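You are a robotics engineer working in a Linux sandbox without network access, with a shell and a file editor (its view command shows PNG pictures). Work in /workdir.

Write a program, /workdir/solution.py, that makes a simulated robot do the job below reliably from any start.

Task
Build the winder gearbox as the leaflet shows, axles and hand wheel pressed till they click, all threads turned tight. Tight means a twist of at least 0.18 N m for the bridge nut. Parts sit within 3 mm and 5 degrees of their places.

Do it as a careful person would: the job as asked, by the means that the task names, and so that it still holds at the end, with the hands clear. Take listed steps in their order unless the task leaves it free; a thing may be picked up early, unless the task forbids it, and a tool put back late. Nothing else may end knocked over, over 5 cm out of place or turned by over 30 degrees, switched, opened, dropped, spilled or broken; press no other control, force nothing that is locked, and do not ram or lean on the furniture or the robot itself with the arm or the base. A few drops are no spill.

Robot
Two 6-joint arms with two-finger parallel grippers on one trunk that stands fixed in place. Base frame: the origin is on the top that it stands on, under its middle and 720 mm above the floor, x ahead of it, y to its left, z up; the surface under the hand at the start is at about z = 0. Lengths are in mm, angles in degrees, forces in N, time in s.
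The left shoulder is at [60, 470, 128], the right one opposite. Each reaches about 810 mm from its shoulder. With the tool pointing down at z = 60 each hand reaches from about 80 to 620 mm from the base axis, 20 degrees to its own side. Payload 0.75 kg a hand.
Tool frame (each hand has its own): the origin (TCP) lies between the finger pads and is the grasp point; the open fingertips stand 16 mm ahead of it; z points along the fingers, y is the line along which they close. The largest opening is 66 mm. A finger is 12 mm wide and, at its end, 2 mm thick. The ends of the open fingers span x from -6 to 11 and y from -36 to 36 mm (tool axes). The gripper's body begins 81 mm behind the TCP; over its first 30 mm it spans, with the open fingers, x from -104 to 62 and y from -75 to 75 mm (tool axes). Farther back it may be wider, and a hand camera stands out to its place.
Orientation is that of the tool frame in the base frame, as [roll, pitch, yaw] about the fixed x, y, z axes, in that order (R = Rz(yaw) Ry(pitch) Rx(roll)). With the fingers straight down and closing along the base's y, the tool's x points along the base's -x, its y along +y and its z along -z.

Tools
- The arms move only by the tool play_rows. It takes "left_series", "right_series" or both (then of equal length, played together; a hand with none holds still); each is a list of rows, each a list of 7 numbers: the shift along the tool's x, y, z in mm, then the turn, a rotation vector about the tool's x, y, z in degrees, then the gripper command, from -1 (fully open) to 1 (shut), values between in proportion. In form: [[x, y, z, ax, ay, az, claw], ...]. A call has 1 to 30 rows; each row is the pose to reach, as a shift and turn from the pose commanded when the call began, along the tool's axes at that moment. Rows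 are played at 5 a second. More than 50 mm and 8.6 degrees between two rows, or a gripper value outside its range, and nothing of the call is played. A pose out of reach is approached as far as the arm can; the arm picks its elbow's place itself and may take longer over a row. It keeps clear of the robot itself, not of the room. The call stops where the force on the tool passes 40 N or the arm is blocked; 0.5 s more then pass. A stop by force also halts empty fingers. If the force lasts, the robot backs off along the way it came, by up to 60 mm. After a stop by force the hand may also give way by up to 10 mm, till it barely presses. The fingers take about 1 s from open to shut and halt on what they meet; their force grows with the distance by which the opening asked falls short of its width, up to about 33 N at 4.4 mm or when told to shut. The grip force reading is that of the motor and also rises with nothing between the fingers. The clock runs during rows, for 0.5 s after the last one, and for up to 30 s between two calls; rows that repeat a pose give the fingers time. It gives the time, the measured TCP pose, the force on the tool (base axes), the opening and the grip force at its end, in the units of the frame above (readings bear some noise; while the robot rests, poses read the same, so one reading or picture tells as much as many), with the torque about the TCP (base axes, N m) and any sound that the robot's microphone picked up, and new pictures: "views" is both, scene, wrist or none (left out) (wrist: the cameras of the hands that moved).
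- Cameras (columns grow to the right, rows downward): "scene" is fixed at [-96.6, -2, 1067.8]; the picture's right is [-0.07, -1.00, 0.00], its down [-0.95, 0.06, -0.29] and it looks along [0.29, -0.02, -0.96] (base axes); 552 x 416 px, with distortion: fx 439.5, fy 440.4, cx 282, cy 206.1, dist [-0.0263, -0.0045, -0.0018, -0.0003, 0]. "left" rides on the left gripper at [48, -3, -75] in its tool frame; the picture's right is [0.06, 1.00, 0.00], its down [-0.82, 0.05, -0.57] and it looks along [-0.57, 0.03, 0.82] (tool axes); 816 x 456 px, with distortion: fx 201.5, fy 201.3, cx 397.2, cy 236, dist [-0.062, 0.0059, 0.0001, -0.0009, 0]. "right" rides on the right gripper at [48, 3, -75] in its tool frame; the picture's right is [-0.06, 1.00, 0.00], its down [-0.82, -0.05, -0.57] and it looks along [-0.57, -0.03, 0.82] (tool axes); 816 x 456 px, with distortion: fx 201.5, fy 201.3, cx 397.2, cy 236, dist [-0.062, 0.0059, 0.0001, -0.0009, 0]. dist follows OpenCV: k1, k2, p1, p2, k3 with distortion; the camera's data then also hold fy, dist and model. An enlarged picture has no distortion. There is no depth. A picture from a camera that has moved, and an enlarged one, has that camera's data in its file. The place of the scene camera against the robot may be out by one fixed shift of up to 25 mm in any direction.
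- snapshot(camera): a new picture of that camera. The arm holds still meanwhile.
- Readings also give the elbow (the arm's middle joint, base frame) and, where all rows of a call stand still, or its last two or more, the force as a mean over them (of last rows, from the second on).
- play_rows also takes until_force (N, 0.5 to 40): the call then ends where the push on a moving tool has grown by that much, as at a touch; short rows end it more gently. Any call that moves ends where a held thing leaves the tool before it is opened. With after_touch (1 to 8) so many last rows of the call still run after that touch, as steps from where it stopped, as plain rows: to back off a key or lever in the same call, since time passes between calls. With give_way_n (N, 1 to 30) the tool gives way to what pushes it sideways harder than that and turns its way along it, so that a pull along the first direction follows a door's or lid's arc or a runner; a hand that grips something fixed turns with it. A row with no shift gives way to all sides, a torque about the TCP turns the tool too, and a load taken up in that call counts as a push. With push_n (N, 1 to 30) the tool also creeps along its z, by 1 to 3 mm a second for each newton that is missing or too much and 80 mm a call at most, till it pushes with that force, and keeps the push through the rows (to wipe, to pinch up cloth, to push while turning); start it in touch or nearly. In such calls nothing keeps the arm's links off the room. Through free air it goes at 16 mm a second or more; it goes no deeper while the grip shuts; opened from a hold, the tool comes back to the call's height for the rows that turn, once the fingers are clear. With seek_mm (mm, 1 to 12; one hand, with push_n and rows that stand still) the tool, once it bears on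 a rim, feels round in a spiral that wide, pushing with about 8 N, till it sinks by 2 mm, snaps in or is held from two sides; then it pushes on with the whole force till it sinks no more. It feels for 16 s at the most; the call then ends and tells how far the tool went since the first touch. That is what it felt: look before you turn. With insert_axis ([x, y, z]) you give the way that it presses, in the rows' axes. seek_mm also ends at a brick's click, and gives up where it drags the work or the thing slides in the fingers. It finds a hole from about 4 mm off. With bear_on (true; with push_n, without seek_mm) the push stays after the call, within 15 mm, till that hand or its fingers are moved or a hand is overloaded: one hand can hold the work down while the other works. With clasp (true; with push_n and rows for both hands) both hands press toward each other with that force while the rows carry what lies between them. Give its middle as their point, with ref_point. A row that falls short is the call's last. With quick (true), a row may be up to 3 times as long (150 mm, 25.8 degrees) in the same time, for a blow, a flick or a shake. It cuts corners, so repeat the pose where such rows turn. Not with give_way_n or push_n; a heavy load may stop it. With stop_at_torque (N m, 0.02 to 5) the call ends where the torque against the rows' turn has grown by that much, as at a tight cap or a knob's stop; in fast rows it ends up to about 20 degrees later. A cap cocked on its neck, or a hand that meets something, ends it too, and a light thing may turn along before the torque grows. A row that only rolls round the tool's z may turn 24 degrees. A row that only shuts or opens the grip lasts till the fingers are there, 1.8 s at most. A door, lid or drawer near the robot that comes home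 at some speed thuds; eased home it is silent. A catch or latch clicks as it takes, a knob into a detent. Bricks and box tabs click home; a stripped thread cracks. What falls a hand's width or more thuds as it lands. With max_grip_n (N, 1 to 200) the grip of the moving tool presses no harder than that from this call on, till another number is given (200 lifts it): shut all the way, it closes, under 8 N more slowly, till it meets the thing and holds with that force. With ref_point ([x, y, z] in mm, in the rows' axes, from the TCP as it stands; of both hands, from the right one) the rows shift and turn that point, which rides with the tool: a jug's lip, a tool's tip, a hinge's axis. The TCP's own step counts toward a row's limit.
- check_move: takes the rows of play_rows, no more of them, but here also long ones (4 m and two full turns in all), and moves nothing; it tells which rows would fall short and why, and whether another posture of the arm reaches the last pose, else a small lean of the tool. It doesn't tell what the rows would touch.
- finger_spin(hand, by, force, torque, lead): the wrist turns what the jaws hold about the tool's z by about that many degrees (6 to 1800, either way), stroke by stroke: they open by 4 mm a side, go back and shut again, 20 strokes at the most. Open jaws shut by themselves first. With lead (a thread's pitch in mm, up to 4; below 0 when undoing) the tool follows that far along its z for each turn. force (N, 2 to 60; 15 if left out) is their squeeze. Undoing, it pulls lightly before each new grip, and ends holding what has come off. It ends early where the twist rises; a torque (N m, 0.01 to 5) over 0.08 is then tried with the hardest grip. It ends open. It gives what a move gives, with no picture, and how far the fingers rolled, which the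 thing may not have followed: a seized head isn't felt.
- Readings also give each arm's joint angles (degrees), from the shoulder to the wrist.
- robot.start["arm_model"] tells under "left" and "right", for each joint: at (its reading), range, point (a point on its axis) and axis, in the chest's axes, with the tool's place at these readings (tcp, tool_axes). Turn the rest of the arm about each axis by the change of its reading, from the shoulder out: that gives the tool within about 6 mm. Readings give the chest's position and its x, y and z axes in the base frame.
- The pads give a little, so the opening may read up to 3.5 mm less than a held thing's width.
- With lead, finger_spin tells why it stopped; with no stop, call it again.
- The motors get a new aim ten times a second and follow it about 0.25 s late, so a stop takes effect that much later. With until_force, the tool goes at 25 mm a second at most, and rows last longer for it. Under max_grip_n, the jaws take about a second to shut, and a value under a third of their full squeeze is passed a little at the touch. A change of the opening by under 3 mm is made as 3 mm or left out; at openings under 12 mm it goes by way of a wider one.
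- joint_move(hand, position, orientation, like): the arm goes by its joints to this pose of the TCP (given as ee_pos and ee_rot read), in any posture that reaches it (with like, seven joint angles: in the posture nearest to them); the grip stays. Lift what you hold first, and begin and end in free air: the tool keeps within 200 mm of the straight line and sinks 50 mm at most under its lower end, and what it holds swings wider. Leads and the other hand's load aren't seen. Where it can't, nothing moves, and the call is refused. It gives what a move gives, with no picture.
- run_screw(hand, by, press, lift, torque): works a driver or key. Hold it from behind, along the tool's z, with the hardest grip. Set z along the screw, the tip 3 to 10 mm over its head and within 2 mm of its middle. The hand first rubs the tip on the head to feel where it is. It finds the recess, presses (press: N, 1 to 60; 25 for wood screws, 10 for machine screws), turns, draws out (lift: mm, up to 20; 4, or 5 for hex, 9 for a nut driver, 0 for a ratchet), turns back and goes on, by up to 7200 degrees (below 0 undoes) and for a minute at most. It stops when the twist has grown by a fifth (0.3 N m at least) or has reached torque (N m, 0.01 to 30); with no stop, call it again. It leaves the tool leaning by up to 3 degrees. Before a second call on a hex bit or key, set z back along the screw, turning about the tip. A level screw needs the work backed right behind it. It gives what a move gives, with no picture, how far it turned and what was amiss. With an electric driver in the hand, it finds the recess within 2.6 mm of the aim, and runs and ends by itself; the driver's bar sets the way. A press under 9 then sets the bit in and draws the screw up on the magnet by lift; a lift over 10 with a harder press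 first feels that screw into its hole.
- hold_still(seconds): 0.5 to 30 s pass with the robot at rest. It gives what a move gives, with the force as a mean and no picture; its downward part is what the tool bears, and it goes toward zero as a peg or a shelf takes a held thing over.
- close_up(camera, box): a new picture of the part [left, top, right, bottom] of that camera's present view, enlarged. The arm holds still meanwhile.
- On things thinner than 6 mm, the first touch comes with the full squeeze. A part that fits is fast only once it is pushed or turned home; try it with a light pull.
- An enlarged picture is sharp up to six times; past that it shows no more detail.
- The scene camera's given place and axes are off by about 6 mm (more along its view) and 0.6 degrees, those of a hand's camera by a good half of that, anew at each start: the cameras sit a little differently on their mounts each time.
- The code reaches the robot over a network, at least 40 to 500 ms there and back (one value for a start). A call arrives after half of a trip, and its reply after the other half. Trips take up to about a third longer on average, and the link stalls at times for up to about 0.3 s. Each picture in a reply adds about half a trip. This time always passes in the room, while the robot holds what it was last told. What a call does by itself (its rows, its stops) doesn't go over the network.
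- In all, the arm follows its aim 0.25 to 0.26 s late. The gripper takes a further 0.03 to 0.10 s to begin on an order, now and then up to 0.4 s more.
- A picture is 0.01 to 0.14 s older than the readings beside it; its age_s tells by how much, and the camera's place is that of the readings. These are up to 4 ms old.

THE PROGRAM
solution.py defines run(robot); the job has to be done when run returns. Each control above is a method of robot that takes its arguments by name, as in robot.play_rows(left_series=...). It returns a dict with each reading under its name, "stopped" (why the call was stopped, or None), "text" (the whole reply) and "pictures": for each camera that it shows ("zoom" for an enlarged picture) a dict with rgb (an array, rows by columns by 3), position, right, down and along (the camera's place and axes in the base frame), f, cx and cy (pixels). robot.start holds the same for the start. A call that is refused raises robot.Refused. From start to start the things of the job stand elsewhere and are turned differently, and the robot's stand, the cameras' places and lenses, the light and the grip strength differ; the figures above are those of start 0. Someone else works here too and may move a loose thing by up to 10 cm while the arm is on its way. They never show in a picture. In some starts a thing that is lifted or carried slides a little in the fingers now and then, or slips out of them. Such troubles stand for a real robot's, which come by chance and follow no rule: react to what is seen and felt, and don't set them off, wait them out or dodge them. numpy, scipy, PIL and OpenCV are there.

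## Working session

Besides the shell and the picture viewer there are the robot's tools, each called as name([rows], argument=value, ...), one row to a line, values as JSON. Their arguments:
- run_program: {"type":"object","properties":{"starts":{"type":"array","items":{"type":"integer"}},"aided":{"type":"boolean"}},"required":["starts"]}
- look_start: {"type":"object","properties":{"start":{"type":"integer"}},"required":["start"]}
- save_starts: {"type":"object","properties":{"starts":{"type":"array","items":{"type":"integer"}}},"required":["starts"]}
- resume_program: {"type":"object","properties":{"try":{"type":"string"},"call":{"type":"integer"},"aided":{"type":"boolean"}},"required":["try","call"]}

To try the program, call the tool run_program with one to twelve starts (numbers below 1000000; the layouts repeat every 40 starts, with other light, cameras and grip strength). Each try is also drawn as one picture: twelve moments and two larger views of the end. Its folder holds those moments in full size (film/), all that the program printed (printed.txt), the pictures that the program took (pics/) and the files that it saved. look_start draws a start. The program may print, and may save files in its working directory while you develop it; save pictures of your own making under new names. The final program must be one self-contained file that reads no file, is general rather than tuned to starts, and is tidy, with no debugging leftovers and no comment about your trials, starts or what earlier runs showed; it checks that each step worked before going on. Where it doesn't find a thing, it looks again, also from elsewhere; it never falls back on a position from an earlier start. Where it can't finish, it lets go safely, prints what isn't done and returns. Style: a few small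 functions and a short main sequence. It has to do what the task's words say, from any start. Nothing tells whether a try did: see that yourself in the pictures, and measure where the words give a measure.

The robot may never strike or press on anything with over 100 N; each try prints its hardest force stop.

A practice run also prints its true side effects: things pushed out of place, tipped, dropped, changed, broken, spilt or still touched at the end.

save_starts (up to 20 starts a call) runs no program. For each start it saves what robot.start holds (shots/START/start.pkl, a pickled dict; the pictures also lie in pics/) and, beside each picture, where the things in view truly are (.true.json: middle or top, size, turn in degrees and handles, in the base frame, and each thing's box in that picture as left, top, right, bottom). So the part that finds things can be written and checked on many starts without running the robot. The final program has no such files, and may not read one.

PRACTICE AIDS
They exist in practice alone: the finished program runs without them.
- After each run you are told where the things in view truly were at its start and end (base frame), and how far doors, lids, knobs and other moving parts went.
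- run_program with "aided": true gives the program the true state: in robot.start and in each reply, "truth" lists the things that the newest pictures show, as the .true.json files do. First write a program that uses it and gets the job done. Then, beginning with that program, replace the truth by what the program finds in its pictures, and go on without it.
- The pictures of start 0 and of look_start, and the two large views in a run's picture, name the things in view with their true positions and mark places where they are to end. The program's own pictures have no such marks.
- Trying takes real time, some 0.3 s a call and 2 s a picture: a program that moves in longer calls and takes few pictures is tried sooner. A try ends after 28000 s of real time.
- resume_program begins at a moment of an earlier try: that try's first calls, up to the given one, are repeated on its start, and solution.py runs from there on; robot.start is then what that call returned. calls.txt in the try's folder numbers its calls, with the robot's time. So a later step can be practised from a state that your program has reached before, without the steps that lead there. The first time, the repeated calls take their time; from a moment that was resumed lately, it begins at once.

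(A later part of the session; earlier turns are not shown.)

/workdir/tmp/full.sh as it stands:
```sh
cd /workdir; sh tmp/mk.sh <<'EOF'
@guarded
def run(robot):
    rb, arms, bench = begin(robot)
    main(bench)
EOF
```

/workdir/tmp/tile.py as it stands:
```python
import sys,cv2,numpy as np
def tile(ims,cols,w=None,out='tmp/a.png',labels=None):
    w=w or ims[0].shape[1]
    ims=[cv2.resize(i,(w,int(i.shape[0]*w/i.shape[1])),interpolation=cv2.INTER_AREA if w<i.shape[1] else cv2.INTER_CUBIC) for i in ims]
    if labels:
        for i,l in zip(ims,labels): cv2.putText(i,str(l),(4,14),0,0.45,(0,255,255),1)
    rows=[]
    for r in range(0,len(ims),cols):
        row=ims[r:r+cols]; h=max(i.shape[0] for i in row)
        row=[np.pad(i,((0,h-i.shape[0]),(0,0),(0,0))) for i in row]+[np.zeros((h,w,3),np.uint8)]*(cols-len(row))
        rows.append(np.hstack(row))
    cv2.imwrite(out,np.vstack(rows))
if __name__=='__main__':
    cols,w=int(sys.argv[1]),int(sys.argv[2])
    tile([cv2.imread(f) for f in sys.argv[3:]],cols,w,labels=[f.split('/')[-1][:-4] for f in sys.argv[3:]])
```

```bash
cd /workdir && wc -l src/*.py && cat src/h_job.py
```

```text
  121 src/a_math.py
  169 src/b_shapes.py
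  156 src/c_vision.py
  230 src/d_arm.py
   82 src/dev.py
   86 src/e_cal.py
  150 src/f_plan.py
  266 src/g_find.py
  618 src/h_job.py
    6 src/x_exp.py
 1884 total


# ---------------------------------------------------------------- the bench

Step = namedtuple("Step", "name x z entry")  # a seat on the bed, and the height at which the part meets its pin
LEAFLET = [*(Step("axle", i * PITCH, AXLE_FOOT, BED_TOP) for i in range(-2, 3)),
           Step("short spacer", 0, 16, 70), Step("medium spacer", PITCH, 16, 70), Step("long spacer", 2 * PITCH, 16, 70),
           Step("input gear", -2 * PITCH, 16, 70), Step("double gear", -PITCH, 16, 70), Step("double gear", 0, 25, 70),
           Step("double gear", PITCH, 34, 70), Step("output gear", 2 * PITCH, 43, 70),
           Step("pillar", -STUD_X, 16, 78), Step("pillar", STUD_X, 16, 78), Step("bridge", 0, 64, 78),
           Step("nut", -STUD_X, 70, 78), Step("nut", STUD_X, 70, 78), Step("hand wheel", -2 * PITCH, 75, 83)]


class Bench:
    """The two arms and all that is known to stand on the table."""

    def __init__(self, robot):
        readings = dict(robot.start)
        self.arms = [Arm(robot, side, readings) for side in (1, -1)]
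        self.bed, self.rack = Thing("bed", NOWHERE), Thing("rack", NOWHERE)
        self.backdrop, self.rests, self.tours, self.calibrated = 340, [], 0, False
        self.last, self.loose, self.meshed = LEAFLET[0], 0, True
        self.things = [self.bed, self.rack, *(Thing("stud", shift(x, 0, BED_TOP), self.bed) for x in (-STUD_X, STUD_X)),
                       *(Thing("axle", shift(38 * i, 0, AXLE_FOOT), self.rack) for i in range(-2, 3)),
                       *(Thing(step.name, NOWHERE) for step in LEAFLET if step.name != "axle")]

    def others(self, part):
        return [thing for thing in self.things if thing is not part]

    def family(self, part):
        """The part and what rides on it, but for what may turn its teeth any way."""
        return [part] + [thing for thing in self.things if thing.base is part and not thing.shape.toothed]

    def is_free(self, place):
        return all(thing.gap(place + UP) > 5 for thing in self.things)

    def held(self, arm):
        return next((thing for thing in self.things if thing.base is arm), None)

    def open_steps(self):
        """What is left to do, in order; the farthest axle hole comes first, so that the nearer ones can pass axles on."""
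        steps = [step for step in LEAFLET if all(thing.step != step for thing in self.things)]
        axles = sorted((step for step in steps if step.name == "axle"),
                       key=lambda step: -norm(carry(self.bed.T, (step.x, 0, 0)) - SHOULDER))
        return axles + steps[len(axles):]

    @property
    def pops(self):
        return sum(arm.pops for arm in self.arms)

    def unclicked(self):
        fits = [thing for thing in self.things if thing.step and thing.name in ("axle", "hand wheel")]
        return fits if sum(arm.clicks for arm in self.arms) + self.loose < len(fits) else []

    def slack_nuts(self):
        return [thing for thing in self.things if thing.step and thing.name == "nut" and not thing.tight]

    def make_way(self, arm):
        """Parks the other arm; a stop of either arm shifts the commands of both, so both are sent afresh."""
        for other in self.arms:
            parking = downward((250, 470 * other.side, 230), 180)
            if other is not arm and norm((other.T - parking)[:3, 3]) > 40:
                other.travel(parking, rest=0)
                for each in self.arms:
                    each.astray = True

    def tour(self):
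        """Pictures of the whole table top, taken from other places each time."""
        aside = (0, 0, 30, -25)[self.tours % 4]
        self.tours += 1
        for arm in [arm for arm in self.arms if not self.held(arm)]:
            self.make_way(arm)
            arm.opening = 66
            for x, y in ((320, 120), (125, 100), (135, 260), (320, 300), (300, 500)):
                arm.travel(downward((x, (y + aside) * arm.side, 270), 180 + aside), rest=4)
                yield arm.look()


# ---------------------------------------------------------------- handling


def holds(arm, part):
    return abs(arm.width + 1.5 - GRIPS[part.name].width) < 2.7


def approach(move, part, height):
    """The hand's pose with the fingertips so high above the part's foot."""
    yaw = move.pick_yaw
    if part.name == "bridge":
        yaw += wrap(2 * (heading(part.T[:3, 0]) - yaw)) / 2
    return hand_at(part.place + UP * height, yaw, move.lean) @ shift(TIP[0] * (part.name == "nut"), 0, 0)


def hover(bench, move, part):
    bench.make_way(move.arm)
    move.arm.opening = GRIPS[part.name].width + 12
    move.arm.travel(approach(move, part, CLEAR + 5 - part.place[2]), rest=4)


def unhindered(move, part):
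    """The move, with the hand turned a little if the arm's own foot would be in its way down."""
    inward = unit((SHOULDER * [1, move.arm.side, 0] - part.place) * [1, 1, 0])
    heights = np.linspace(CLEAR, GRIPS[part.name].height, 8)
    for margin, turn in product((6, 3, 0), (0, -15, 15, -30, 30)):
        turned = move._replace(pick_yaw=move.pick_yaw + turn)
        if move.arm.reaches(pose(margin * (inward - UP)) @ approach(turned, part, height) for height in heights):
            P('unhindered', margin, turn)
            return turned
    return move


def grasp(bench, move, part):
    hover(bench, move, part)
    arm, grip, move = move.arm, GRIPS[part.name], unhindered(move, part)
    for reach, height, step in ((12, part.shape.height + 8, 20), (3, grip.height, 8)):
        if not locate(bench, arm, part, reach):
            raise Trouble(f"the {part.name} is not where it was")
        arm.lower(approach(move, part, height), step, rest=4 if reach > 3 else 2)
    arm.grip(0)
    held = inv(arm.T) @ part.T
    P('gripped', arm.width, carry(inv(held), TIP))
    if not holds(arm, part):
        raise Trouble(f"the fingers missed the {part.name}")
    held[1, 3] -= carry(held, UP * grip.height)[1]
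    part.origin, part.stance, part.base, part.at = part.T, (move.place_yaw, move.lean), arm, held


def pick(bench, move, part):
    grasp(bench, move, part)
    part.step = None
    move.arm.glide(pose(UP * 20) @ move.arm.T, rest=0)
    move.arm.glide(pose(UP * max(0, CLEAR - part.place[2])) @ move.arm.T, step=30, rest=0)


def let_go(arm, part, base, T):
    arm.glide(arm.T, rest=0)
    arm.grip(arm.width + 12, max_grip_n=200)
    part.base = base
    part.T = T
    arm.rise(CLEAR + 15, rest=3)


def clear_hands(bench):
    """Lifts both hands out of the work and notes what they have lost."""
    for arm in bench.arms:
        part = bench.held(arm)
        if part and not holds(arm, part):
            part.lose()
        if not bench.held(arm):
            arm.grip(min(66, arm.width + 12), max_grip_n=200)
        if carry(arm.T, TIP)[2] < CLEAR + 60:
            arm.rise(CLEAR + 60)


def turned_to_place(part, place):
    """The pose that the held part gets at this place when the hand turns as planned."""
    return pose(place, (0, 0, heading((downward(place, *part.stance) @ part.at)[:3, 0])))


def set_down(bench, part, T):
    """Stands the held part on the table."""
    arm = part.base
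    arm.travel(pose(UP * CLEAR) @ T @ inv(part.at), rest=0)
    arm.glide(pose(UP * 18) @ T @ inv(part.at), step=25, rest=4)
    see_held(arm.look(part.cage(8)), part)
    arm.lower(pose(UP * 5) @ T @ inv(part.at))
    arm.glide(pose(-UP - arm.lag) @ T @ inv(part.at), step=3)
    let_go(arm, part, None, T)


FEELERS = np.array([(0, 0), (0, 0), (-1, 0), (1, 0), (0, 1), (0, -1), (-2, 0), (2, 0), (-3, 0), (3, 0)]) * 1.25


class Fitting:
    """A held part on its way to its seat on the bed."""

    def __init__(self, bench, part, step):
        self.bench, self.arm, self.part, self.step = bench, part.base, part, step
        self.arm.snapped = False

    @property
    def seat(self):
        """The part's pose on the bed: turned as the hand was planned to stand, and so that its teeth mesh."""
        bed, place = self.bench.bed.T, (self.step.x, 0, self.step.z)
        yaw = heading((inv(bed) @ turned_to_place(self.part, carry(bed, place)))[:3, 0]) * (self.part.name != "bridge")
        for gear in self.bench.things if "gear" in self.part.name else ():
            if gear.step and gear.shape.toothed and abs(gear.step.x + PITCH - self.step.x) < 1:
                yaw -= wrap(24 * yaw + 12 * heading(gear.at[:3, 0]) + 180) / 24
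        return pose(place, (0, 0, yaw))

    @property
    def height(self):
        return carry(inv(self.bench.bed.T), self.part.place)[2]

    @property
    def offset(self):
        return norm(carry(inv(self.bench.bed.T @ self.seat), self.part.place)[:2])

    @property
    def clicked(self):
        return self.part.name == "axle" and self.arm.snapped

    @property
    def entered(self):
        return self.clicked or self.height < self.step.entry - (1.2 if self.part.name == "nut" else 3.5)

    def hand(self, z, nudge=pose()):
        return self.bench.bed.T @ shift(0, 0, z - self.step.z) @ self.seat @ nudge @ inv(self.part.at)

    def come_over(self):
        self.bench.make_way(self.arm)
        self.arm.travel(self.hand(max(CLEAR, self.step.entry + 34)), rest=0)

    def line_up(self, above, aside=0):
        """Holds the part over its seat, or so far beside it, and looks at both in one picture."""
        arm, part, bed = self.arm, self.part, self.bench.bed
        T = self.hand(self.step.entry + above)
        arm.glide(T @ shift(0, aside * np.sign(T[:3, 1] @ (WORK_MIDDLE * [1, arm.side, 0] - T[:3, 3])), 0), step=12, rest=4)
        if part.name == "input gear":
            arm.grip(0, max_grip_n=3)
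        if not holds(arm, part):
            raise Trouble(f"the {part.name} has slipped")
        view = arm.look(np.vstack([part.cage(6), carry(bed.T, grid(42, 84) + (self.step.x, 0, BED_TOP))]))
        see_held(view, part)
        see_bed(self.bench, view)

    def touch(self, aside):
        """Lowers the part onto its pin or hole, so far off the middle."""
        point, entry = self.part.at[:3, 3], self.step.entry
        self.arm.lower(self.hand(entry + 5) @ shift(*aside, 0), rest=2)
        self.arm.dip(point, carry(self.hand(entry) @ shift(*aside, 0), point), 7)

    def gauge(self):
        """The part rests at the entry's height, which tells how far off it sits along the camera's line of sight."""
        sight = self.part.place - carry(self.arm.T, self.arm.mount[:3, 3])
        tip('gauge', self)
        self.part.T = pose(sight * (self.step.entry - self.height) / sight[2]) @ self.part.T
        self.arm.glide(self.hand(self.step.entry + 14), rest=0)

    def coax(self):
        """Works a part that has caught on the bevel further in; one that bears beside it would only tip."""
        arm = self.arm
        for force in (0, 0, 12, 0) if self.part.name != "input gear" else (0,):
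            if self.entered or self.offset > (1.8 if self.height > self.step.entry - 1.5 else 3):
                break
            if force:
                arm.glide(arm.T, rest=0)
                arm.push(force, self.part.place)
            else:
                arm.glide(pose(-UP * (3 + max(0, arm.lag[2]))) @ arm.T, step=2)
            tip('coax', self)

    def enter(self):
        """Starts the part on its pin or in its hole, feeling round if it does not go at once.

        Straight over its seat the bridge hides the bed, and an axle's foot can't be told from the hole behind it."""
        part = self.part
        for i, aside in enumerate(FEELERS):
            if part.name == "bridge" and i % 3 == 0:
                self.line_up(22, 45)
            self.line_up(*((30, 21, 38)[i % 3], 9) if part.name == "axle" else [18])
            if part.name == "nut":
                self.touch((0, 4.5))
                self.gauge()
            self.touch(aside + (0.15 if part.name == "axle" else 0.6, 0))
            tip('enter', self)
            self.coax()
            if part.name == "input gear":
                see_slide(self.arm.look(part.cage(12)), part)
            if self.entered:
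                return
            if self.height > self.step.entry + 2:
                self.gauge()
        raise Trouble(f"the {part.name} does not go on")

    def drop(self):
        """Lets the part fall the last bit onto its pin, which a push aside would spring out of the bed."""
        arm, entry = self.arm, self.step.entry
        self.line_up(18)
        self.line_up(7)
        for _ in range(8):
            if not 2 < self.height - entry < 5:
                arm.glide(pose(UP * np.clip(entry + 3.5 - self.height, -2, 2)) @ arm.T, step=1)
            point = self.part.at[:3, 3]
            arm.centre(point, carry(self.hand(self.height), point), 0.35)
            tip('drop', self)
            if self.height - entry < 6 and self.offset < 0.4:
                break
        arm.grip(arm.width + 5)

    def sink(self):
        """Lowers the part to its seat; one that lands on a neighbour is lifted and turned or shifted a little."""
        turns = [(spin(2, turn), depth) for turn, depth in ((5, 1), (-5, 1), (0, 5), (7.5, 5))]
        shifts = [(shift(x, y, 0), 3) for x, y in ((0, 1.5), (0, -1.5), (1.5, 0), (-1.5, 0))]
        away = pose(self.bench.bed.T[:3, 0] * 0.5 * self.part.shape.toothed)
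        for i, (nudge, depth) in enumerate([(pose(), 1)] + (turns if self.part.shape.toothed else shifts)):
            if i:
                self.arm.glide(self.hand(self.height + 3, nudge), step=2, rest=1)
            self.arm.glide(away @ self.hand(self.step.z - depth, nudge), step=8)
            tip('down' if not i else 'again', self)
            if self.offset > (3 if self.part.name == "axle" else 5):
                break
            if self.clicked or self.height < self.step.z + (2.5 if self.part.name == "bridge" else 4):
                return
        raise Trouble(f"the {self.part.name} does not go down")

    def click(self):
        """Pushes an axle home, as far as the fingers' hold allows."""
        borne = self.arm.click(self.part.place, 19)
        if not self.clicked and (self.offset > 3 or not borne):
            raise Trouble("the axle is not in its hole")

    def release(self):
        let_go(self.arm, self.part, self.bench.bed, self.bench.bed.T @ self.seat)


THREAD = 2170  # degrees that a nut turns from the top of its stud down to the bridge
TIGHT = 0.27  # N m, with a margin for the reading's noise


def stroke(arm, step, drag):
    """Turns the wrist as far as it goes; returns whether the twist stayed light all the way."""
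    while arm.command[5] < 149:
        if not arm.roll(min(150, arm.command[5] + 29.5 * step), step, stop_at_torque=0.15) or arm.torque > drag + 0.15:
            return False
    return True


def wrench(arm, drag):
    """Leans on the turn degree by degree; returns whether the twist outgrew the wrist's own drag by enough."""
    for _ in range(15):
        if arm.torque > drag + TIGHT:
            return True
        arm.roll(arm.command[5] + 1, 2)
    return False


def run_down(arm, nut):
    """Turns the held nut stroke by stroke, following it down its stud, till it is tight."""
    low = min(0, 5 - carry(inv(nut.T), carry(arm.T, TIP))[2]) - 2
    start, drag = pose(UP * (low + min(nut.turned, THREAD) / 360)) @ arm.T, [0.15]
    for count in range(12):
        if count:
            arm.grip(38)
        arm.play([np.r_[arm.aim(pose(-UP * min(nut.turned, THREAD) / 360) @ start)[:5], arm.command[5]]])
        if count:
            arm.roll(-150, 22)
            arm.grip(0)
        if not holds(arm, nut):
            break
        begun = arm.q[5]
        try:
            light = stroke(arm, 10.1 if nut.turned < THREAD - 320 else 2.5, np.median(drag))
        finally:
            nut.turned += arm.q[5] - begun
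        P('turned', nut.turned, carry(inv(start), arm.T[:3, 3]), arm.reading('ft_force'), arm.torque)
        if light:
            drag.append(arm.torque)
        elif nut.turned > THREAD - 600 and wrench(arm, np.median(drag)):
            nut.tight = True
            P('tight', nut.turned, arm.torque, np.array(drag), carry(inv(start), arm.T[:3, 3]))
            return
    raise Trouble("the nut does not come tight")


def tighten(bench, nut):
    """Screws down a nut that has been started on its stud; if it was let go, it is taken afresh."""
    if nut.base is bench.bed:
        grasp(bench, best_move(bench, nut, nut.T, nut.T, [0]), nut)
    arm = nut.base
    try:
        run_down(arm, nut)
    finally:
        let_go(arm, nut, bench.bed, bench.bed.T @ shift(nut.step.x, 0, nut.step.z + max(0, THREAD - nut.turned) / 360))
        see_seated(bench, arm, nut)


def press(bench, part):
    """Presses on a part's top with the shut fingertips; returns whether it is home and has stayed so.

    The hand wheel is met with one edge, right on its middle, or the gear under it would pry its axle loose;
    so is an axle whose top lies flush in the bridge."""
    wheel, flush = part.name == "hand wheel", LEAFLET[15] not in bench.open_steps()
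    lean, point = (3, TIP + (4, 0, 0)) if wheel else (14, TIP + (5, 0, 0)) if flush else (0, TIP)

    def top(above=0):
        return carry(part.T, UP * (part.shape.height + above))

    def hand(above, aside=0):
        return downward(top(above) + aside, yaw, lean) @ pose(-point)

    _, yaw, arm = min(((*stance(bench, arm, top(), Grip(0, 0), lean, ALL_ROUND, part), arm) for arm in bench.arms), key=first)
    P('press', part.name, part.at[0, 3], arm.name, yaw)
    bench.make_way(arm)
    arm.opening, arm.snapped, pops = 0, False, arm.pops
    arm.travel(hand(35), rest=4)
    view = arm.look(carry(bench.bed.T, grid(42, 84) + (part.at[0, 3], 0, 40)))
    see_bed(bench, view)
    leaning = np.zeros(3) if flush else see_top(bench, view, part)[1]
    P('leaning', leaning)
    arm.lower(hand(20, leaning))
    arm.lower(hand(5, leaning), rest=2)
    arm.dip(point, top(1.5) + leaning, 0)
    if norm(leaning) > 2 and arm.click(top(), 3) and not arm.snapped:
        arm.centre(point, top(1), 1)
    met = arm.click(top(), 36 if wheel else 26)
    P('pushed', (carry(arm.T, point) - top()) @ arm.T[:3, :3])
    arm.ease(top())
    arm.rise(CLEAR + 15)
    return met and (wheel or arm.pops == pops)


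class Pinch:
    """Presses the axle under the input gear home: one hand lifts the gear by its wheel, the other pinches the axle."""

    def __init__(self, bench, axle):
        self.bench, self.axle, self.wheel = bench, axle, next(thing for thing in bench.things if thing.name == "hand wheel")
        _, self.arm, self.yaw, self.lift = team_up(bench, axle, self.wheel)
        self.outward, self.meshed = spin(2, self.yaw)[:3, 0], True

    def go(self, back, above=0, step=4):
        """Brings the fingertips so far short of the axle; returns how high the gear is."""
        self.arm.glide(pose(UP * above) @ beside(self.axle.place, self.yaw, back), step, rest=3)
        height = see_from_side(self.bench, self.arm)
        if back < STANDBY:
            self.arm.centre(TIP, carry(beside(self.axle.place, self.yaw, back), TIP), 1.2, self.outward)
        return height

    def lift_gear(self):
        """Holds the gear up; one that sat on its neighbour's teeth is also turned a little."""
        arm, wheel, seat, perch = self.lift.arm, self.wheel, self.wheel.at, 0 if self.meshed else 8
        arm.opening, wheel.at = 54, pose(UP * perch) @ seat
        arm.travel(approach(self.lift, wheel, 60), rest=4)
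        for reach, height, step in ((8, 23, 10), (3, 6, 5)):
            locate(self.bench, arm, wheel, reach)
            arm.lower(approach(self.lift, wheel, height), step, rest=3)
        arm.grip(0, max_grip_n=3)
        arm.glide(wheel.T @ pose(UP * (GEAR_LIFT - perch), UP * 1.5 * perch) @ inv(wheel.T) @ arm.T, step=3)
        arm.play([arm.repose])
        wheel.at = seat

    def reach_in(self):
        """Pinches the axle under the lifted gear; returns whether it has it."""
        if not all(self.go(back) > 25 for back in (20, 9, 0)):
            return False
        self.arm.snapped = False
        self.arm.grip(0)
        return holds(self.arm, self.axle)

    def bear_down(self):
        """Feels for the hole, in case the axle came up with the gear, and pushes; returns whether it was borne."""
        arm = self.arm
        base, floor = arm.repose, carry(arm.T, TIP)[2] - 5
        q0, tip0 = arm.q, carry(arm.T, TIP)
        for down, aside in (*product([3], (0, 3, -3, 0)), *product(range(6, 28, 3), [0])):
            if arm.snapped or carry(arm.T, TIP)[2] < floor:
                break
            arm.play([base + arm.leads(carry(arm.T, TIP), aside * self.outward - down * UP)] * 3)
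            P('RES', down, aside, (arm.q - q0), (carry(arm.T, TIP) - tip0) @ spin(2, self.yaw)[:3, :3], arm.reading('ft_force'), arm.width)
        arm.play([arm.repose] * 2)
        return carry(arm.T, TIP)[2] > floor

    def let_go(self):
        """Draws back with the fingers so close that the gear's teeth cannot drop between them and hook on."""
        self.arm.grip(10)
        self.lift.arm.grip(54, max_grip_n=200)
        self.meshed = self.go(STANDBY) < 5
        self.arm.grip(13)

    def run(self):
        bench, home = self.bench, False
        bench.make_way(self.arm)
        self.arm.opening = 13
        self.arm.travel(pose(UP * 100) @ beside(self.axle.place, self.yaw, STANDBY), rest=0)
        self.go(STANDBY, 40, 15)
        self.meshed = self.go(STANDBY, 5, 10) < 5
        for _ in range(8):
            pops = bench.pops
            try:
                self.lift_gear()
                if not home and self.reach_in():
                    self.lift.arm.grip(54, max_grip_n=200)
                    home = self.bear_down()
            finally:
                self.let_go()
            home = not bench.unclicked() or home and bench.pops == pops
            P('RES round', home, self.meshed)
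            if home and self.meshed:
                break
        bench.meshed = self.meshed
        clear_hands(bench)


# ---------------------------------------------------------------- the job


def fetch(bench, step):
    """Takes up a part for this step; what is out of one hand's reach is passed on by way of a stop."""
    for straight in (False, True):
        goal = bench.bed.T @ shift(step.x, 0, step.z)
        parts = [t for t in bench.things if t.name == step.name and not t.step and t.place[2] > NOWHERE[2, 3] / 2]
        if not parts:
            raise Trouble(f"the {step.name} is not to be seen")
        part = min(parts, key=lambda part: best_move(bench, part, part.T, goal, LEANS).cost)
        move = next_move(bench, part, goal, straight)
        P('move', part.name, part.place, move.cost, move.arm.name, move[2:5], move.goal is goal)
        pick(bench, move, part)
        if move.goal is goal:
            return part
        if part.name == "axle":
            fitting = Fitting(bench, part, LEAFLET[round(carry(inv(bench.bed.T), move.goal[:3, 3])[0] / PITCH) + 2])
            fitting.come_over()
            fitting.enter()
            fitting.release()
            part.step = fitting.step if fitting.clicked else None
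        else:
            set_down(bench, part, turned_to_place(part, move.goal[:3, 3]))
    raise Trouble(f"the {step.name} is out of reach")


def install(bench, step):
    part = next(filter(None, map(bench.held, bench.arms)), None) or fetch(bench, step)
    arm, fitting = part.base, Fitting(bench, part, step)
    checkpoint(bench, 'held')
    try:
        fitting.come_over()
        if part.name == "hand wheel":
            fitting.drop()
        else:
            fitting.enter()
        if part.name not in ("input gear", "nut", "hand wheel") and not fitting.clicked:
            fitting.sink()
        if part.name == "axle":
            fitting.click()
    except Trouble as trouble:
        P('SLIP?', trouble, arm.width)
        fell_on = not holds(arm, part) and norm((part.place - carry(bench.bed.T, (step.x, 0, 0)))[:2]) < 10
        if not (fell_on or fitting.clicked):
            raise
    part.step, bench.last = step, step
    bench.loose *= step != LEAFLET[-1]
    if part.name != "nut":
        fitting.release()
        see_seated(bench, arm, part)


def click_home(bench):
    """Presses what may have come loose, nearest to the last work first, till every fit has clicked and stayed so.

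    The axle under the input gear has to wait for the hand wheel, by which that gear can be lifted."""
    covered = LEAFLET[8] not in bench.open_steps()
    for part in sorted(bench.unclicked(), key=lambda part: (abs(part.step.x - bench.last.x), part.name == "axle")):
        if not (covered and part.step == LEAFLET[0]):
            for _ in range(4):
                if not bench.unclicked() or press(bench, part):
                    break
        elif bench.unclicked() and not bench.open_steps():
            Pinch(bench, part).run()
    if bench.unclicked():
        P('TROUBLE loose')
        bench.loose += 1


def build(bench):
    while bench.slack_nuts() or bench.unclicked() or bench.open_steps():
        checkpoint(bench, 'tighten' if bench.slack_nuts() else 'click' if bench.unclicked() else bench.open_steps()[0])
        if bench.slack_nuts():
            tighten(bench, bench.slack_nuts()[0])
        elif bench.unclicked() and not any(map(bench.held, bench.arms)):
            click_home(bench)
        else:
            install(bench, bench.open_steps()[0])


def put_back(bench, but=None):
    for part in filter(None, map(bench.held, bench.arms)):
        if part.name != but:
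            set_down(bench, part, part.origin)


def work(bench):
    """Builds; after a setback it looks the table over and goes on."""
    for _ in range(LIMIT):
        try:
            if not bench.calibrated:
                calibrate(bench)
            put_back(bench, but="axle")
            survey(bench)
            build(bench)
            return
        except Trouble as trouble:
            print("Setback:", trouble)
            P('TROUBLE', trouble)
            clear_hands(bench)


def withdraw(bench):
    """Puts back what is still held and parks both hands."""
    clear_hands(bench)
    put_back(bench)
    bench.make_way(None)


def main(bench):
    for stage in (work, withdraw):
        try:
            stage(bench)
        except Trouble as trouble:
            print("Stopped:", trouble)
    undone = [f"fitting the {step.name}" for step in bench.open_steps()]
    if bench.loose or bench.unclicked():
        undone.append("clicking every axle and the hand wheel home")
    if not bench.meshed:
        undone.append("meshing the input gear")
    if bench.slack_nuts():
        undone.append("turning both nuts tight")
    print("Not done: " + ", ".join(undone) if undone else "The gearbox is built.")
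    P('DONE' if not undone else 'TROUBLE undone %s' % undone[:2])
```

```bash
cd /workdir && cat src/g_find.py && python3 tmp/tile.py 2 800 runs/089_start12/m832_settle.jpg runs/089_start12/m834_settle.jpg
```

```text
# ---------------------------------------------------------------- finding things

WHITE, TEAL = (1, 1, 1), (0.35, 0.61, 0.61)
PAINTS = {"rack": (0.73, 0.6, 0.45), "bridge": (0.78, 0.2, 0.22), "double gear": (1.03, 0.54, 0.32),
          "output gear": (0.34, 0.47, 0.83), "hand wheel": TEAL, "input gear": TEAL, "pillar": (0.7, 0.57, 0.27),
          "nut": (0.25, 0.25, 0.25), "long spacer": WHITE, "medium spacer": WHITE, "short spacer": WHITE}


def best_guess(bench, view, part, moves, turns=(0,), blur=0.5, toll=0):
    """Which of these shifts and turns of a part, with what rides on it, the picture bears out best: (score, pose).

    Each mm of a shift costs the `toll`."""
    family, options = bench.family(part), []
    screens = [thing for thing in bench.things if thing not in family and norm(thing.place - part.place) < 200]
    for turn in turns:
        guess = [Thing(thing.name, part.T @ spin(2, turn) @ inv(part.T) @ thing.T) for thing in family]
        scores = match(view, view.outline(guess, screens * (part is not bench.bed)), moves, blur)
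        scores -= toll * norm(moves, axis=1)
        options.append((scores.max(), pose(moves[scores.argmax()]) @ part.T @ spin(2, turn)))
    return max(options, key=first)


def suits(view, name, colours):
    """How well each of these colours suits this part, up to 1."""
    off = np.log(colours / view.white / PAINTS[name])
    return np.exp(-off.var(-1) / 0.2 ** 2 - off.mean(-1) ** 2 / 1.3 ** 2)


def painted(view, name, T):
    """How well the colour on top of what stands at T suits this part."""
    return suits(view, name, np.median(view.colours(carry(T, SHAPES[name].patch)), axis=0))


def sightings(view, name):
    """Where something of this part's outline and colour shows in the picture, as (score, pose, view)."""
    shape, paint, found = SHAPES[name], np.log(PAINTS[name]), []
    cells, colours = view.plan(shape.face + REST_TOP * (name == "bridge"))
    field = colours @ unit(paint - paint.mean() + 0.001)
    around = square(shape.half[0] + 8)
    bore = norm(around, axis=2) < 2.9
    for yaw in range(0, 180, 20) if isinstance(shape, Plate) else [0]:
        gap = shape.gap(carry(spin(2, -yaw), around + UP * (shape.face - 0.1)))
        outside = (gap > 0) * (gap < 3 + shape.half[1] / 4) * (10 * bore + (name != "nut"))
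        for score, place in peaks(cells, resemblance(field, (gap < 0) - outside), 24 if name == "nut" else 8):
            T = pose(place - UP * shape.face, (0, 0, yaw))
            found.append((score * painted(view, name, T), T, view))
    return found


def slide_along(views, part):
    """Moves a plate along its length, on which its holes repeat, to where the pictures show its colour."""
    x = np.arange(-260, 260)
    line = carry(part.T, np.outer(x, (1, 0, 0)) + UP * part.shape.height)
    votes = sum(~view.hides(line, []) * (suits(view, part.name, view.colours(line)) - 0.25) for view in views)
    covered = np.convolve(np.sign(votes), np.ones(int(2 * part.shape.half[0])), "same")
    part.T = part.T @ shift(x[covered >= covered.max() - 1].mean(), 0, 0)


def refine(bench, views, view, part):
    """Fits a roughly placed part to a picture; a plate also to the others, and end for end."""
    plate = isinstance(part.shape, Plate)
    if plate:
        part.T = best_guess(bench, view, part, grid(24, 2), np.arange(-12, 13, 3), 1.2)[1]
        slide_along(views, part)
        view = max(views, key=lambda view: len(view.outline([part])) - norm(view.T[:3, 3] - part.place) / 10)
    part.T = best_guess(bench, view, part, grid(5 + 3 * plate, 0.8), part.shape.turns)[1]
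    if plate:
        ways = [[best_guess(bench, view, part, grid(4, 0.8), [turn])[0] for view in views] for turn in (0, 180)]
        part.T = part.T @ spin(2, 180 * np.sum(ways, axis=1).argmax())


def candidates(bench, views, part):
    """Poses that the part may have, the likeliest first, with how well all the pictures bear them out."""
    plate, tried, options = isinstance(part.shape, Plate), [], []
    for score, T, view in sorted((s for view in views for s in sightings(view, part.name)), key=first, reverse=True):
        if score < 0.2 or len(tried) == (4 if plate else 16):
            break
        if all(norm(T[:3, 3] - place) > 4 + 20 * plate for place in tried) and bench.is_free(T[:3, 3]):
            tried.append(T[:3, 3])
            part.T = T
            refine(bench, views, view, part)
            scores = [best_guess(bench, view, part, grid(4, 0.8))[0] * painted(view, part.name, part.T)
                      for view in views if not view.hides(carry(part.T, part.shape.patch), []).any()]
            options.append((sum(scores) / (len(scores) + 1), part.T))
            part.T = NOWHERE
    return sorted(options, key=first, reverse=True)


def find_bed_again(bench, views):
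    """Looks whether the bed has been pushed from its place."""
    bed, before = bench.bed, bench.bed.T
    view = max(views, key=lambda view: len(view.outline([bed])))
    there = best_guess(bench, view, bed, grid(5, 0.8), (-0.5, 0, 0.5))[0]
    P('bed there', there)
    if there < 0.7:
        bed.T = best_guess(bench, view, bed, grid(112, 4), np.arange(-45, 46, 3), 2.5)[1]
        score, T = best_guess(bench, view, bed, grid(6, 0.8), np.arange(-2, 2.1, 0.5))
        P('bed elsewhere', score, untwist(inv(before) @ T))
        bed.T = T if score > max(0.3, there + 0.1) else before


def survey(bench):
    """Finds the bed and all that stands loose on the table; what is in doubt gets a close look."""
    views, parts = list(bench.tour()), [thing for thing in bench.things if thing.name in PAINTS and thing.base is None]
    find_bed_again(bench, views)
    if any(map(bench.held, bench.arms)):
        return
    rack, along = bench.rack, bench.rack.T[:3, 0]
    for part in parts:
        part.lose()
    for name in PAINTS:
        missing = [part for part in parts if part.name == name]
        for score, T in candidates(bench, views, missing[0]) if missing else ():
            if missing and score > 0.1 and bench.is_free(T[:3, 3]):
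                missing[0].T = T
                P('found', name, score, T[:3, 3], heading(T[:3, 0]))
                if score > 0.22 and "spacer" not in name or name in GRIPS and confirm(bench, missing[0]):
                    bench.backdrop = max(bench.backdrop, missing.pop(0).place[0] + 38)
                else:
                    missing[0].T = NOWHERE
    if rack.T[:3, 0] @ along < 0:
        rack.T = rack.T @ spin(2, 180)
    bench.rests += [Thing("rest", part.T @ shift(0, 0, -REST_TOP)) for part in parts if part.name == "bridge"]


def confirm(bench, part):
    """Looks at a part from close by and from two sides, which shows whether it has the right height."""
    move, rays, top = best_move(bench, part, part.T, part.T, LEANS), [], part.place[2] + part.shape.height
    if move.cost > 30:
        return False
    arm, inward = move.arm, WORK_MIDDLE * [1, move.arm.side, 0] - part.place
    hover(bench, move, part)
    aside = min((pose(unit(inward) * 20) @ arm.T @ shift(0, y, 0) for y in (-90, 90)),
                key=lambda T: min(strain(T, arm.side), 9) + crowding(clearance(T, arm.width, TRUNK, bench.backdrop)))
    for _ in range(2):
        if rays:
            arm.glide(aside, step=25, rest=4)
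        if not locate(bench, arm, part, 12):
            return False
        rays.append((carry(arm.T, arm.mount[:3, 3]), part.place + UP * part.shape.height))
    (eye, seen), (other_eye, other_seen) = rays
    along = np.linalg.lstsq(np.c_[seen - eye, other_eye - other_seen], other_eye - eye, rcond=None)[0][0]
    meeting = eye + along * (seen - eye)
    P('confirm', meeting - UP * top)
    part.T = pose(meeting - UP * part.shape.height - part.place) @ part.T
    return abs(meeting[2] - top) < 4.5


def settle(bench, view, part, reach):
    """Fits a part that stands within `reach` of its place to a picture; returns whether it is there."""
    before, part.T = part.T, best_guess(bench, view, part, grid(reach, 0.8), part.shape.turns)[1]
    edges = view.outline(bench.family(part), bench.things)
    T, share = fit(view, part.T, edges, np.array([3, 3, 1, 0.3, 0.3, 3]), (1, 0.6, 0.4))
    part.T = pose(T[:3, 3], (0, 0, heading(T[:3, 0]))) if share > 0.25 else before
    return share > 0.25


def locate(bench, arm, part, reach):
    """Looks for a part near its place; an axle, whose ends hardly show, is found by what it stands in."""
    view = arm.look(part.cage(reach + 3))
    if part.name == "axle":
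        return settle(bench, view, part.base, reach) and settle(bench, view, part, 0.8)
    return settle(bench, view, part, reach)


def support(view, things, screens=()):
    """How well the picture bears out that these things stand where they are thought to, up to 1."""
    return match(view, view.outline(things, screens), np.zeros((1, 3)), 0.4)[0]


def see_bed(bench, view):
    """Finds the bed afresh in this picture."""
    bed, options = bench.bed, []
    before = bed.T
    for reach, turns in ((0, [0]), (12, [0]), (16, range(-4, 5))):
        bed.T = best_guess(bench, view, bed, grid(reach, 1), turns, toll=0.008)[1]
        edges = view.outline(bench.family(bed), bench.things)
        bed.T = fit(view, bed.T, edges, np.array([2, 2, 0.5, 0.1, 0.1, 0.5]), (2.5, 1.5, 1, 0.6, 0.4))[0]
        options.append((support(view, bench.family(bed), bench.things), bed.T))
        bed.T = before
        if options[-1][0] > (0.45 if reach else 0.7):
            break
    score, T = max(options, key=first)
    P('  bed', score)
    if score < 0.3:
        raise Trouble("the bed is not where it was")
    bed.T = T


def see_held(view, part):
    """Checks how the part sits in the fingers, between which it may have slid, tipped or turned.

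    A shift along the line of sight hardly shows, so it takes the strongest evidence; a pillar's tilt shows at its foot."""
    hand, options = part.base.T, []
    before = part.at
    moves = np.array(list(product(np.arange(-7, 7.1, 0.5), [0], range(-9, 10)))) @ hand[:3, :3].T
    costs = norm(moves, axis=1) / 33 + (moves @ unit(part.place - view.T[:3, 3]) / 12) ** 2
    costs *= 1 if part.name in ("axle", "nut", "short spacer") else 0.25
    for tilt, turn in product(range(-15, 16, 3), part.shape.turns if part.shape.toothed else [0]):
        tipped = hand @ pose(TIP, (0, tilt, 0)) @ pose(-TIP) @ part.at @ spin(2, turn)
        edges = view.outline([Thing(part.name, tipped)])
        foot = edges[carry(inv(tipped), edges[:, :3])[:, 2] < 1]
        scores = match(view, np.vstack([edges] + [foot] * 6 * (part.name == "pillar")), moves, 0.4) - costs
        options.append((scores.max() - abs(tilt) / 50, pose(moves[scores.argmax()]) @ tipped))
    score, T = max(options, key=first)
    part.T = fit(view, T, view.outline([Thing(part.name, T)]), np.array([0.5, 0.5, 0.2, 0.3, 0.3, 3]), (0.8, 0.6, 0.4))[0]
    P('held', support(view, [part]), score, untwist(part.at @ inv(before))[3:], (part.at - before)[:3, 3])
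    mark(view, view.outline([part]), 'held')


def see_slide(view, part):
    """Checks how far a softly held part has been pushed up between the fingers."""
    moves = np.outer(np.arange(10), part.T[:3, 2])
    scores = match(view, view.outline([part]), moves, 0.4)
    P('slide', scores)
    part.T = pose(moves[scores.argmax()]) @ part.T


def see_top(bench, view, part):
    """Finds the top of a standing axle, which leans till it has clicked: (score, how far off its place)."""
    edges, moves = view.outline([part], bench.others(part)), grid(8, 0.4)
    edges = edges[edges[:, 2] > part.place[2] + part.shape.height - 8]
    return max(zip(match(view, edges, moves, 0.4) - norm(moves, axis=1) / 100, moves), key=first)


def see_from_side(bench, arm):
    """Finds the bed from beside the input gear; returns how high above its seat that gear's teal begins."""
    x = LEAFLET[0].x
    view = arm.look(carry(bench.bed.T, list(product((x - 70, x + 120), [0], (-15, 75)))))
    see_bed(bench, view)
    foot, heights = carry(bench.bed.T, (x, 0, BED_TOP)), np.arange(2, 46)
    front = foot + 12 * unit((view.T[:3, 3] - foot) * [1, 1, 0]) + UP * heights[:, None]
    red, green, _ = (view.colours(front) / view.white).T
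    teal = green > 1.3 * red
    height = heights[np.argmax(np.cumsum(teal[::-1] - 0.5)[::-1])]
    mark(view, np.vstack([view.outline(bench.family(bench.bed), bench.things)[:, :3], front[teal]]), 'side')
    P('RES side', 'tip', carry(inv(bench.bed.T), carry(arm.T, TIP)) - (x, 0, 0), 'w', arm.width, 'gear', height)
    return height


def see_seated(bench, arm, part):
    """Checks that the part just let go stands on its seat, and notes how its teeth stand."""
    view = arm.look(part.cage(30))
    see_bed(bench, view)
    score, T = best_guess(bench, view, part, grid(1 + 1.5 * part.shape.toothed, 0.5), part.shape.turns, 0.4)
    if part.name == "axle":
        score = arm.snapped + see_top(bench, view, part)[0]
    P('seated', score)
    if score < 0.25:
        part.lose()
        raise Trouble(f"the {part.name} is not on its seat")
    if part.shape.toothed:
        see_teeth(bench, view, part, T)


def see_teeth(bench, view, part, T):
    """Notes how the teeth of a seated part stand that shows at about T."""
    def teeth(turn):
        edges = view.outline([Thing(part.name, T @ spin(2, turn))], bench.others(part))
        return edges[norm(edges[:, :2] - T[:2, 3], axis=1) > 8]

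    turn = max(np.arange(0, 30, 2.5), key=lambda turn: match(view, teeth(turn), grid(1.5, 0.5), 0.4).max())
    T = fit(view, T @ spin(2, turn), teeth(turn), np.array([1, 1, 0.5, 0.5, 0.5, 5]), (1, 0.6, 0.4))[0]
    part.T = pose(part.place, (0, 0, heading(T[:3, 0])))
```

View /workdir/tmp/a.png

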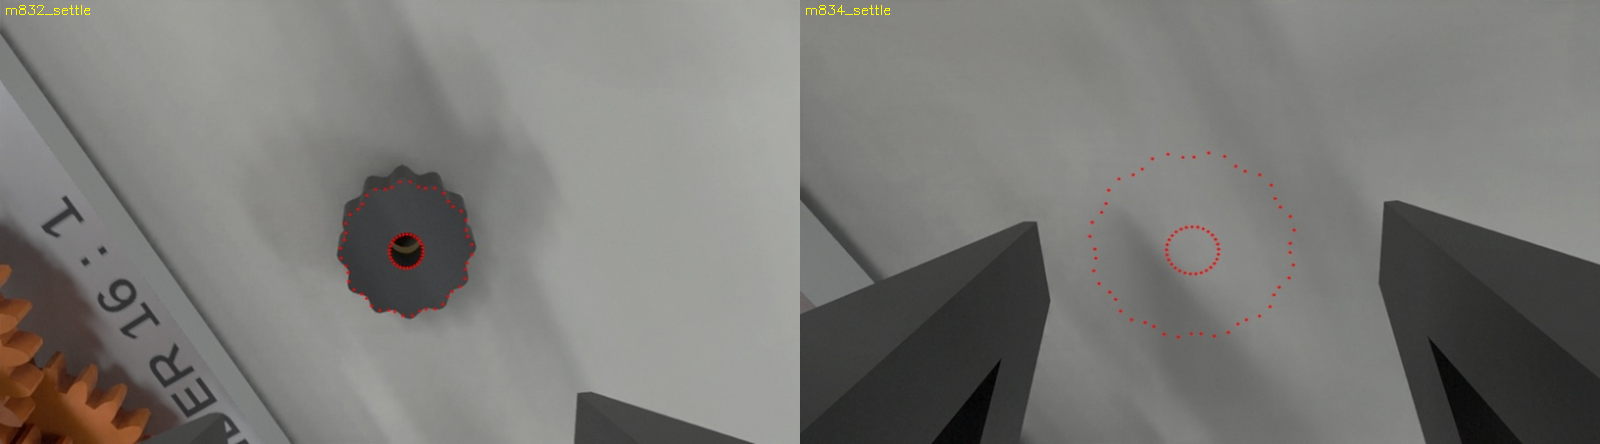

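```bash
cd /workdir && tail -8 runs/089_start12/calls.txt | cut -c1-200; ls runs/089_start12/pics | tail -5; sh tmp/full.sh; python3 tmp/lint.py | grep -v "unused local"; cat src/dev.py; cat tmp/final.py
```

```text
827 1552.1 s play_rows
828 1557.7 s play_rows
829 1558.5 s joint_move
830 1564.9 s play_rows
831 1565.0 s check_move
832 1565.1 s close_up
833 1567.7 s play_rows
834 1567.8 s close_up
882_zoom.png
892_zoom.json
892_zoom.png
894_zoom.json
894_zoom.png
undefined top above
unused: ['os', 'run', 'say', 'snap', 'time', 'truths']
unused attrs: []
unknown attrs: ['__dict__', '_getframe', '_replace', 'as_euler', 'as_rotvec', 'bevel', 'co_name', 'cost', 'entry', 'f_code', 'foot', 'format_exc', 'goal', 'lean', 'lstsq', 'normal', 'pick_yaw', 'pincher', 'place_yaw', 'points', 'setter', 'solve', 'teeth', 'top', 'uv', 'write', 'x', 'z']


import pickle, os, time, traceback
np.set_printoptions(suppress=True, linewidth=200, precision=2)
LOG = []; OUT = []; BASE = [0]
class Rec:
    def __init__(s, robot): s.r = robot; s.start = robot.start; s.Refused = robot.Refused; s.last = robot.start; LOG.append(('start', {}, robot.start))
    def __getattr__(s, n):
        def f(**k):
            try: r = getattr(s.r, n)(**k)
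            except Exception as e: P('REFUSED', n, str(e)[:200]); raise
            LOG.append((n, k, r))
            if 'left_ee_pos' in r: s.last = r
            if r.get('stopped'): P('STOP', r['stopped'][:200])
            for l in r['text'].split('\n'):
                if l.startswith('heard'): P(l)
            return r
        return f
def N(): return len(LOG) - 1 + BASE[0]
def P(*a): OUT.append('[%d] ' % N() + ' '.join(('%.2f' % x if isinstance(x, (float, np.floating)) else str(x)) for x in a))
VIEWS = []
def save():
    for n, k, r in LOG: r.pop('pictures', None) if n != 'start' else None
    pickle.dump(LOG, open('log.pkl', 'wb')); open('out.txt', 'w').write('\n'.join(OUT) + '\n'); pickle.dump(VIEWS, open('views.pkl', 'wb'))
def mark(v, pts, name, im=None, col=(0, 0, 255)):
    if im is None: im = (255 * ((v.rgb[..., ::-1] - 8) / 255) ** 0.7).astype(np.uint8).copy()
    for u in v.pixels(pts[:, :3]): cv2.circle(im, (int(u[0] * 8), int(u[1] * 8)), 7, col, -1, cv2.LINE_AA, 3)
    cv2.imwrite('m%03d_%s.jpg' % (N(), name), im); return im
def say(A, tag):
    r = A.robot.last; extra = [l for l in r['text'].split('\n') if not l.startswith(('left_', 'right_', 'chest', 'time', 'left joints', 'right joints', 'stops so', 'stopped'))]
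    P(tag, 't', r['time'], 'at', A.T[:3, 3], 'F', A.reading('ft_force'), 'M', A.reading('moment'), 'w', A.width, '|', (r['stopped'] or '')[:110], extra or '')
def tip(tag, f):
    P(tag, untwist(inv(f.bench.bed.T @ f.seat) @ f.part.T)[:5], 'F', f.arm.reading('ft_force'), 'w', f.arm.width)
def dump(bench):
    idx = lambda b: None if b is None else ('arm', b.side) if isinstance(b, Arm) else bench.things.index(b)
    return dict(arms=[{n: np.copy(getattr(a, n)) if n in ('fault', 'mount') else getattr(a, n) for n in a.__dict__ if n not in ('robot', 'readings')} for a in bench.arms],
                things=[(t.name, t.at.copy(), idx(t.base), {k: v for k, v in ((k, tuple(v) if isinstance(v, tuple) else v) for k, v in t.__dict__.items()) if k not in ('name', 'at', 'base', 'shape')}) for t in bench.things],
                other={k: tuple(v) if isinstance(v, tuple) else [t.at for t in v] if k == 'rests' else v for k, v in bench.__dict__.items() if k not in ('arms', 'bed', 'rack', 'things')})
def checkpoint(bench, tag=''):
    pickle.dump(dump(bench), open('s%03d.pkl' % N(), 'wb')); P('=====', tag, 't', bench.arms[0].readings['time']); open('out.txt', 'w').write('\n'.join(OUT) + '\n')
def restore(bench, st):
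    arms = bench.arms
    for a, d in zip(arms, st['arms']):
        if 'snaps' in d: d['clicks'] = d.pop('snaps') - d.get('pops', 0)
        a.__dict__.update(d)
    things = [Thing(n, at) for n, at, *_ in st['things']]
    for t, (_, _, b, extra) in zip(things, st['things']):
        t.base = None if b is None else things[b] if isinstance(b, int) else arms[b[1] < 0]; t.__dict__.update(extra); t.step = t.step and Step(*t.step)
    for t, (*_, extra) in zip(things, st['things']):
        if 'place_yaw' in extra: t.stance = t.place_yaw, t.lean
        if 'tight' not in extra: t.tight = bool(t.step)
    st['other'].pop('slack_nuts', 0)
    bench.bed, bench.rack = things[:2]; bench.things = things; bench.__dict__.update(st['other']); bench.rests = [Thing('rest', T) for T in bench.rests]; bench.last = Step(*st['other'].get('last', LEAFLET[0])); return bench
BENCH = [None]
def begin(robot, run=None, call=0):
    rb = Rec(robot); BASE[0] = call; bench = BENCH[0] = Bench(rb)
    if run: restore(bench, pickle.load(open(f'/workdir/runs/{run}/s{call:03d}.pkl', 'rb')))
    return rb, bench.arms, bench
_fit, _look = fit, Arm.look
def fit(view, T, edges, *a):
    F, share = _fit(view, T, edges, *a); import sys; who = sys._getframe(1).f_code.co_name
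    if who != 'fitted': P('  fit', who, len(edges), share, untwist(inv(T) @ F)[[0, 1, 2, 5]])
    if len(edges) and who != 'fitted': mark(view, moved(F @ inv(T), edges), who)
    return F, share
def look(self, points=None):
    v = _look(self, points); import sys
    VIEWS.append(dict(n=N(), who=sys._getframe(1).f_code.co_name, side=self.side, T=v.T, tool=self.T, q=self.q, width=self.width, f=v.f, centre=v.centre, state=dump(BENCH[0]) if BENCH[0] else None, truth=LOG[-1][2].get('truth'))); return v
Arm.look = look
def guarded(f):
    def run(robot):
        try: f(robot)
        except Exception: P(traceback.format_exc()[-900:])
        finally:
            if BENCH[0]: checkpoint(BENCH[0], 'end')
            save()
    return run
GL=[]; _glide=Arm.glide
def glide(self, T, step=10, rest=2, **o):
    q0=self.q; c0=self.command; goal=self.aim(T)
    try: _glide(self, T, step, rest, **o)
    finally: GL.append(dict(n=N(), side=self.side, q0=q0, c0=c0, goal=goal, c=self.command, q=self.q, step=step, rest=rest, F=self.reading('ft_force'))); pickle.dump(GL, open('gl.pkl','wb'))
Arm.glide=glide
import glob, re, ast
text = ''.join(open(f).read() for f in sorted(glob.glob('/workdir/src/[a-w]_*.py')))
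drop = ('P(', 'tip(', 'checkpoint(', 'mark(', 'q0 = self.q', 'q0, tip0 =', 'best_room =', 'before = part.at')
text = '\n'.join(l for l in text.split('\n') if not l.strip().startswith(drop))
text = text.replace('def main(bench):\n', 'def run(robot):\n    bench = Bench(robot)\n').replace('range(LIMIT)', 'range(12)')
ast.parse(text)
open('/workdir/final.py', 'w').write(text)
print(len(text.split('\n')), 'lines; longest', max(map(len, text.split('\n'))))
```

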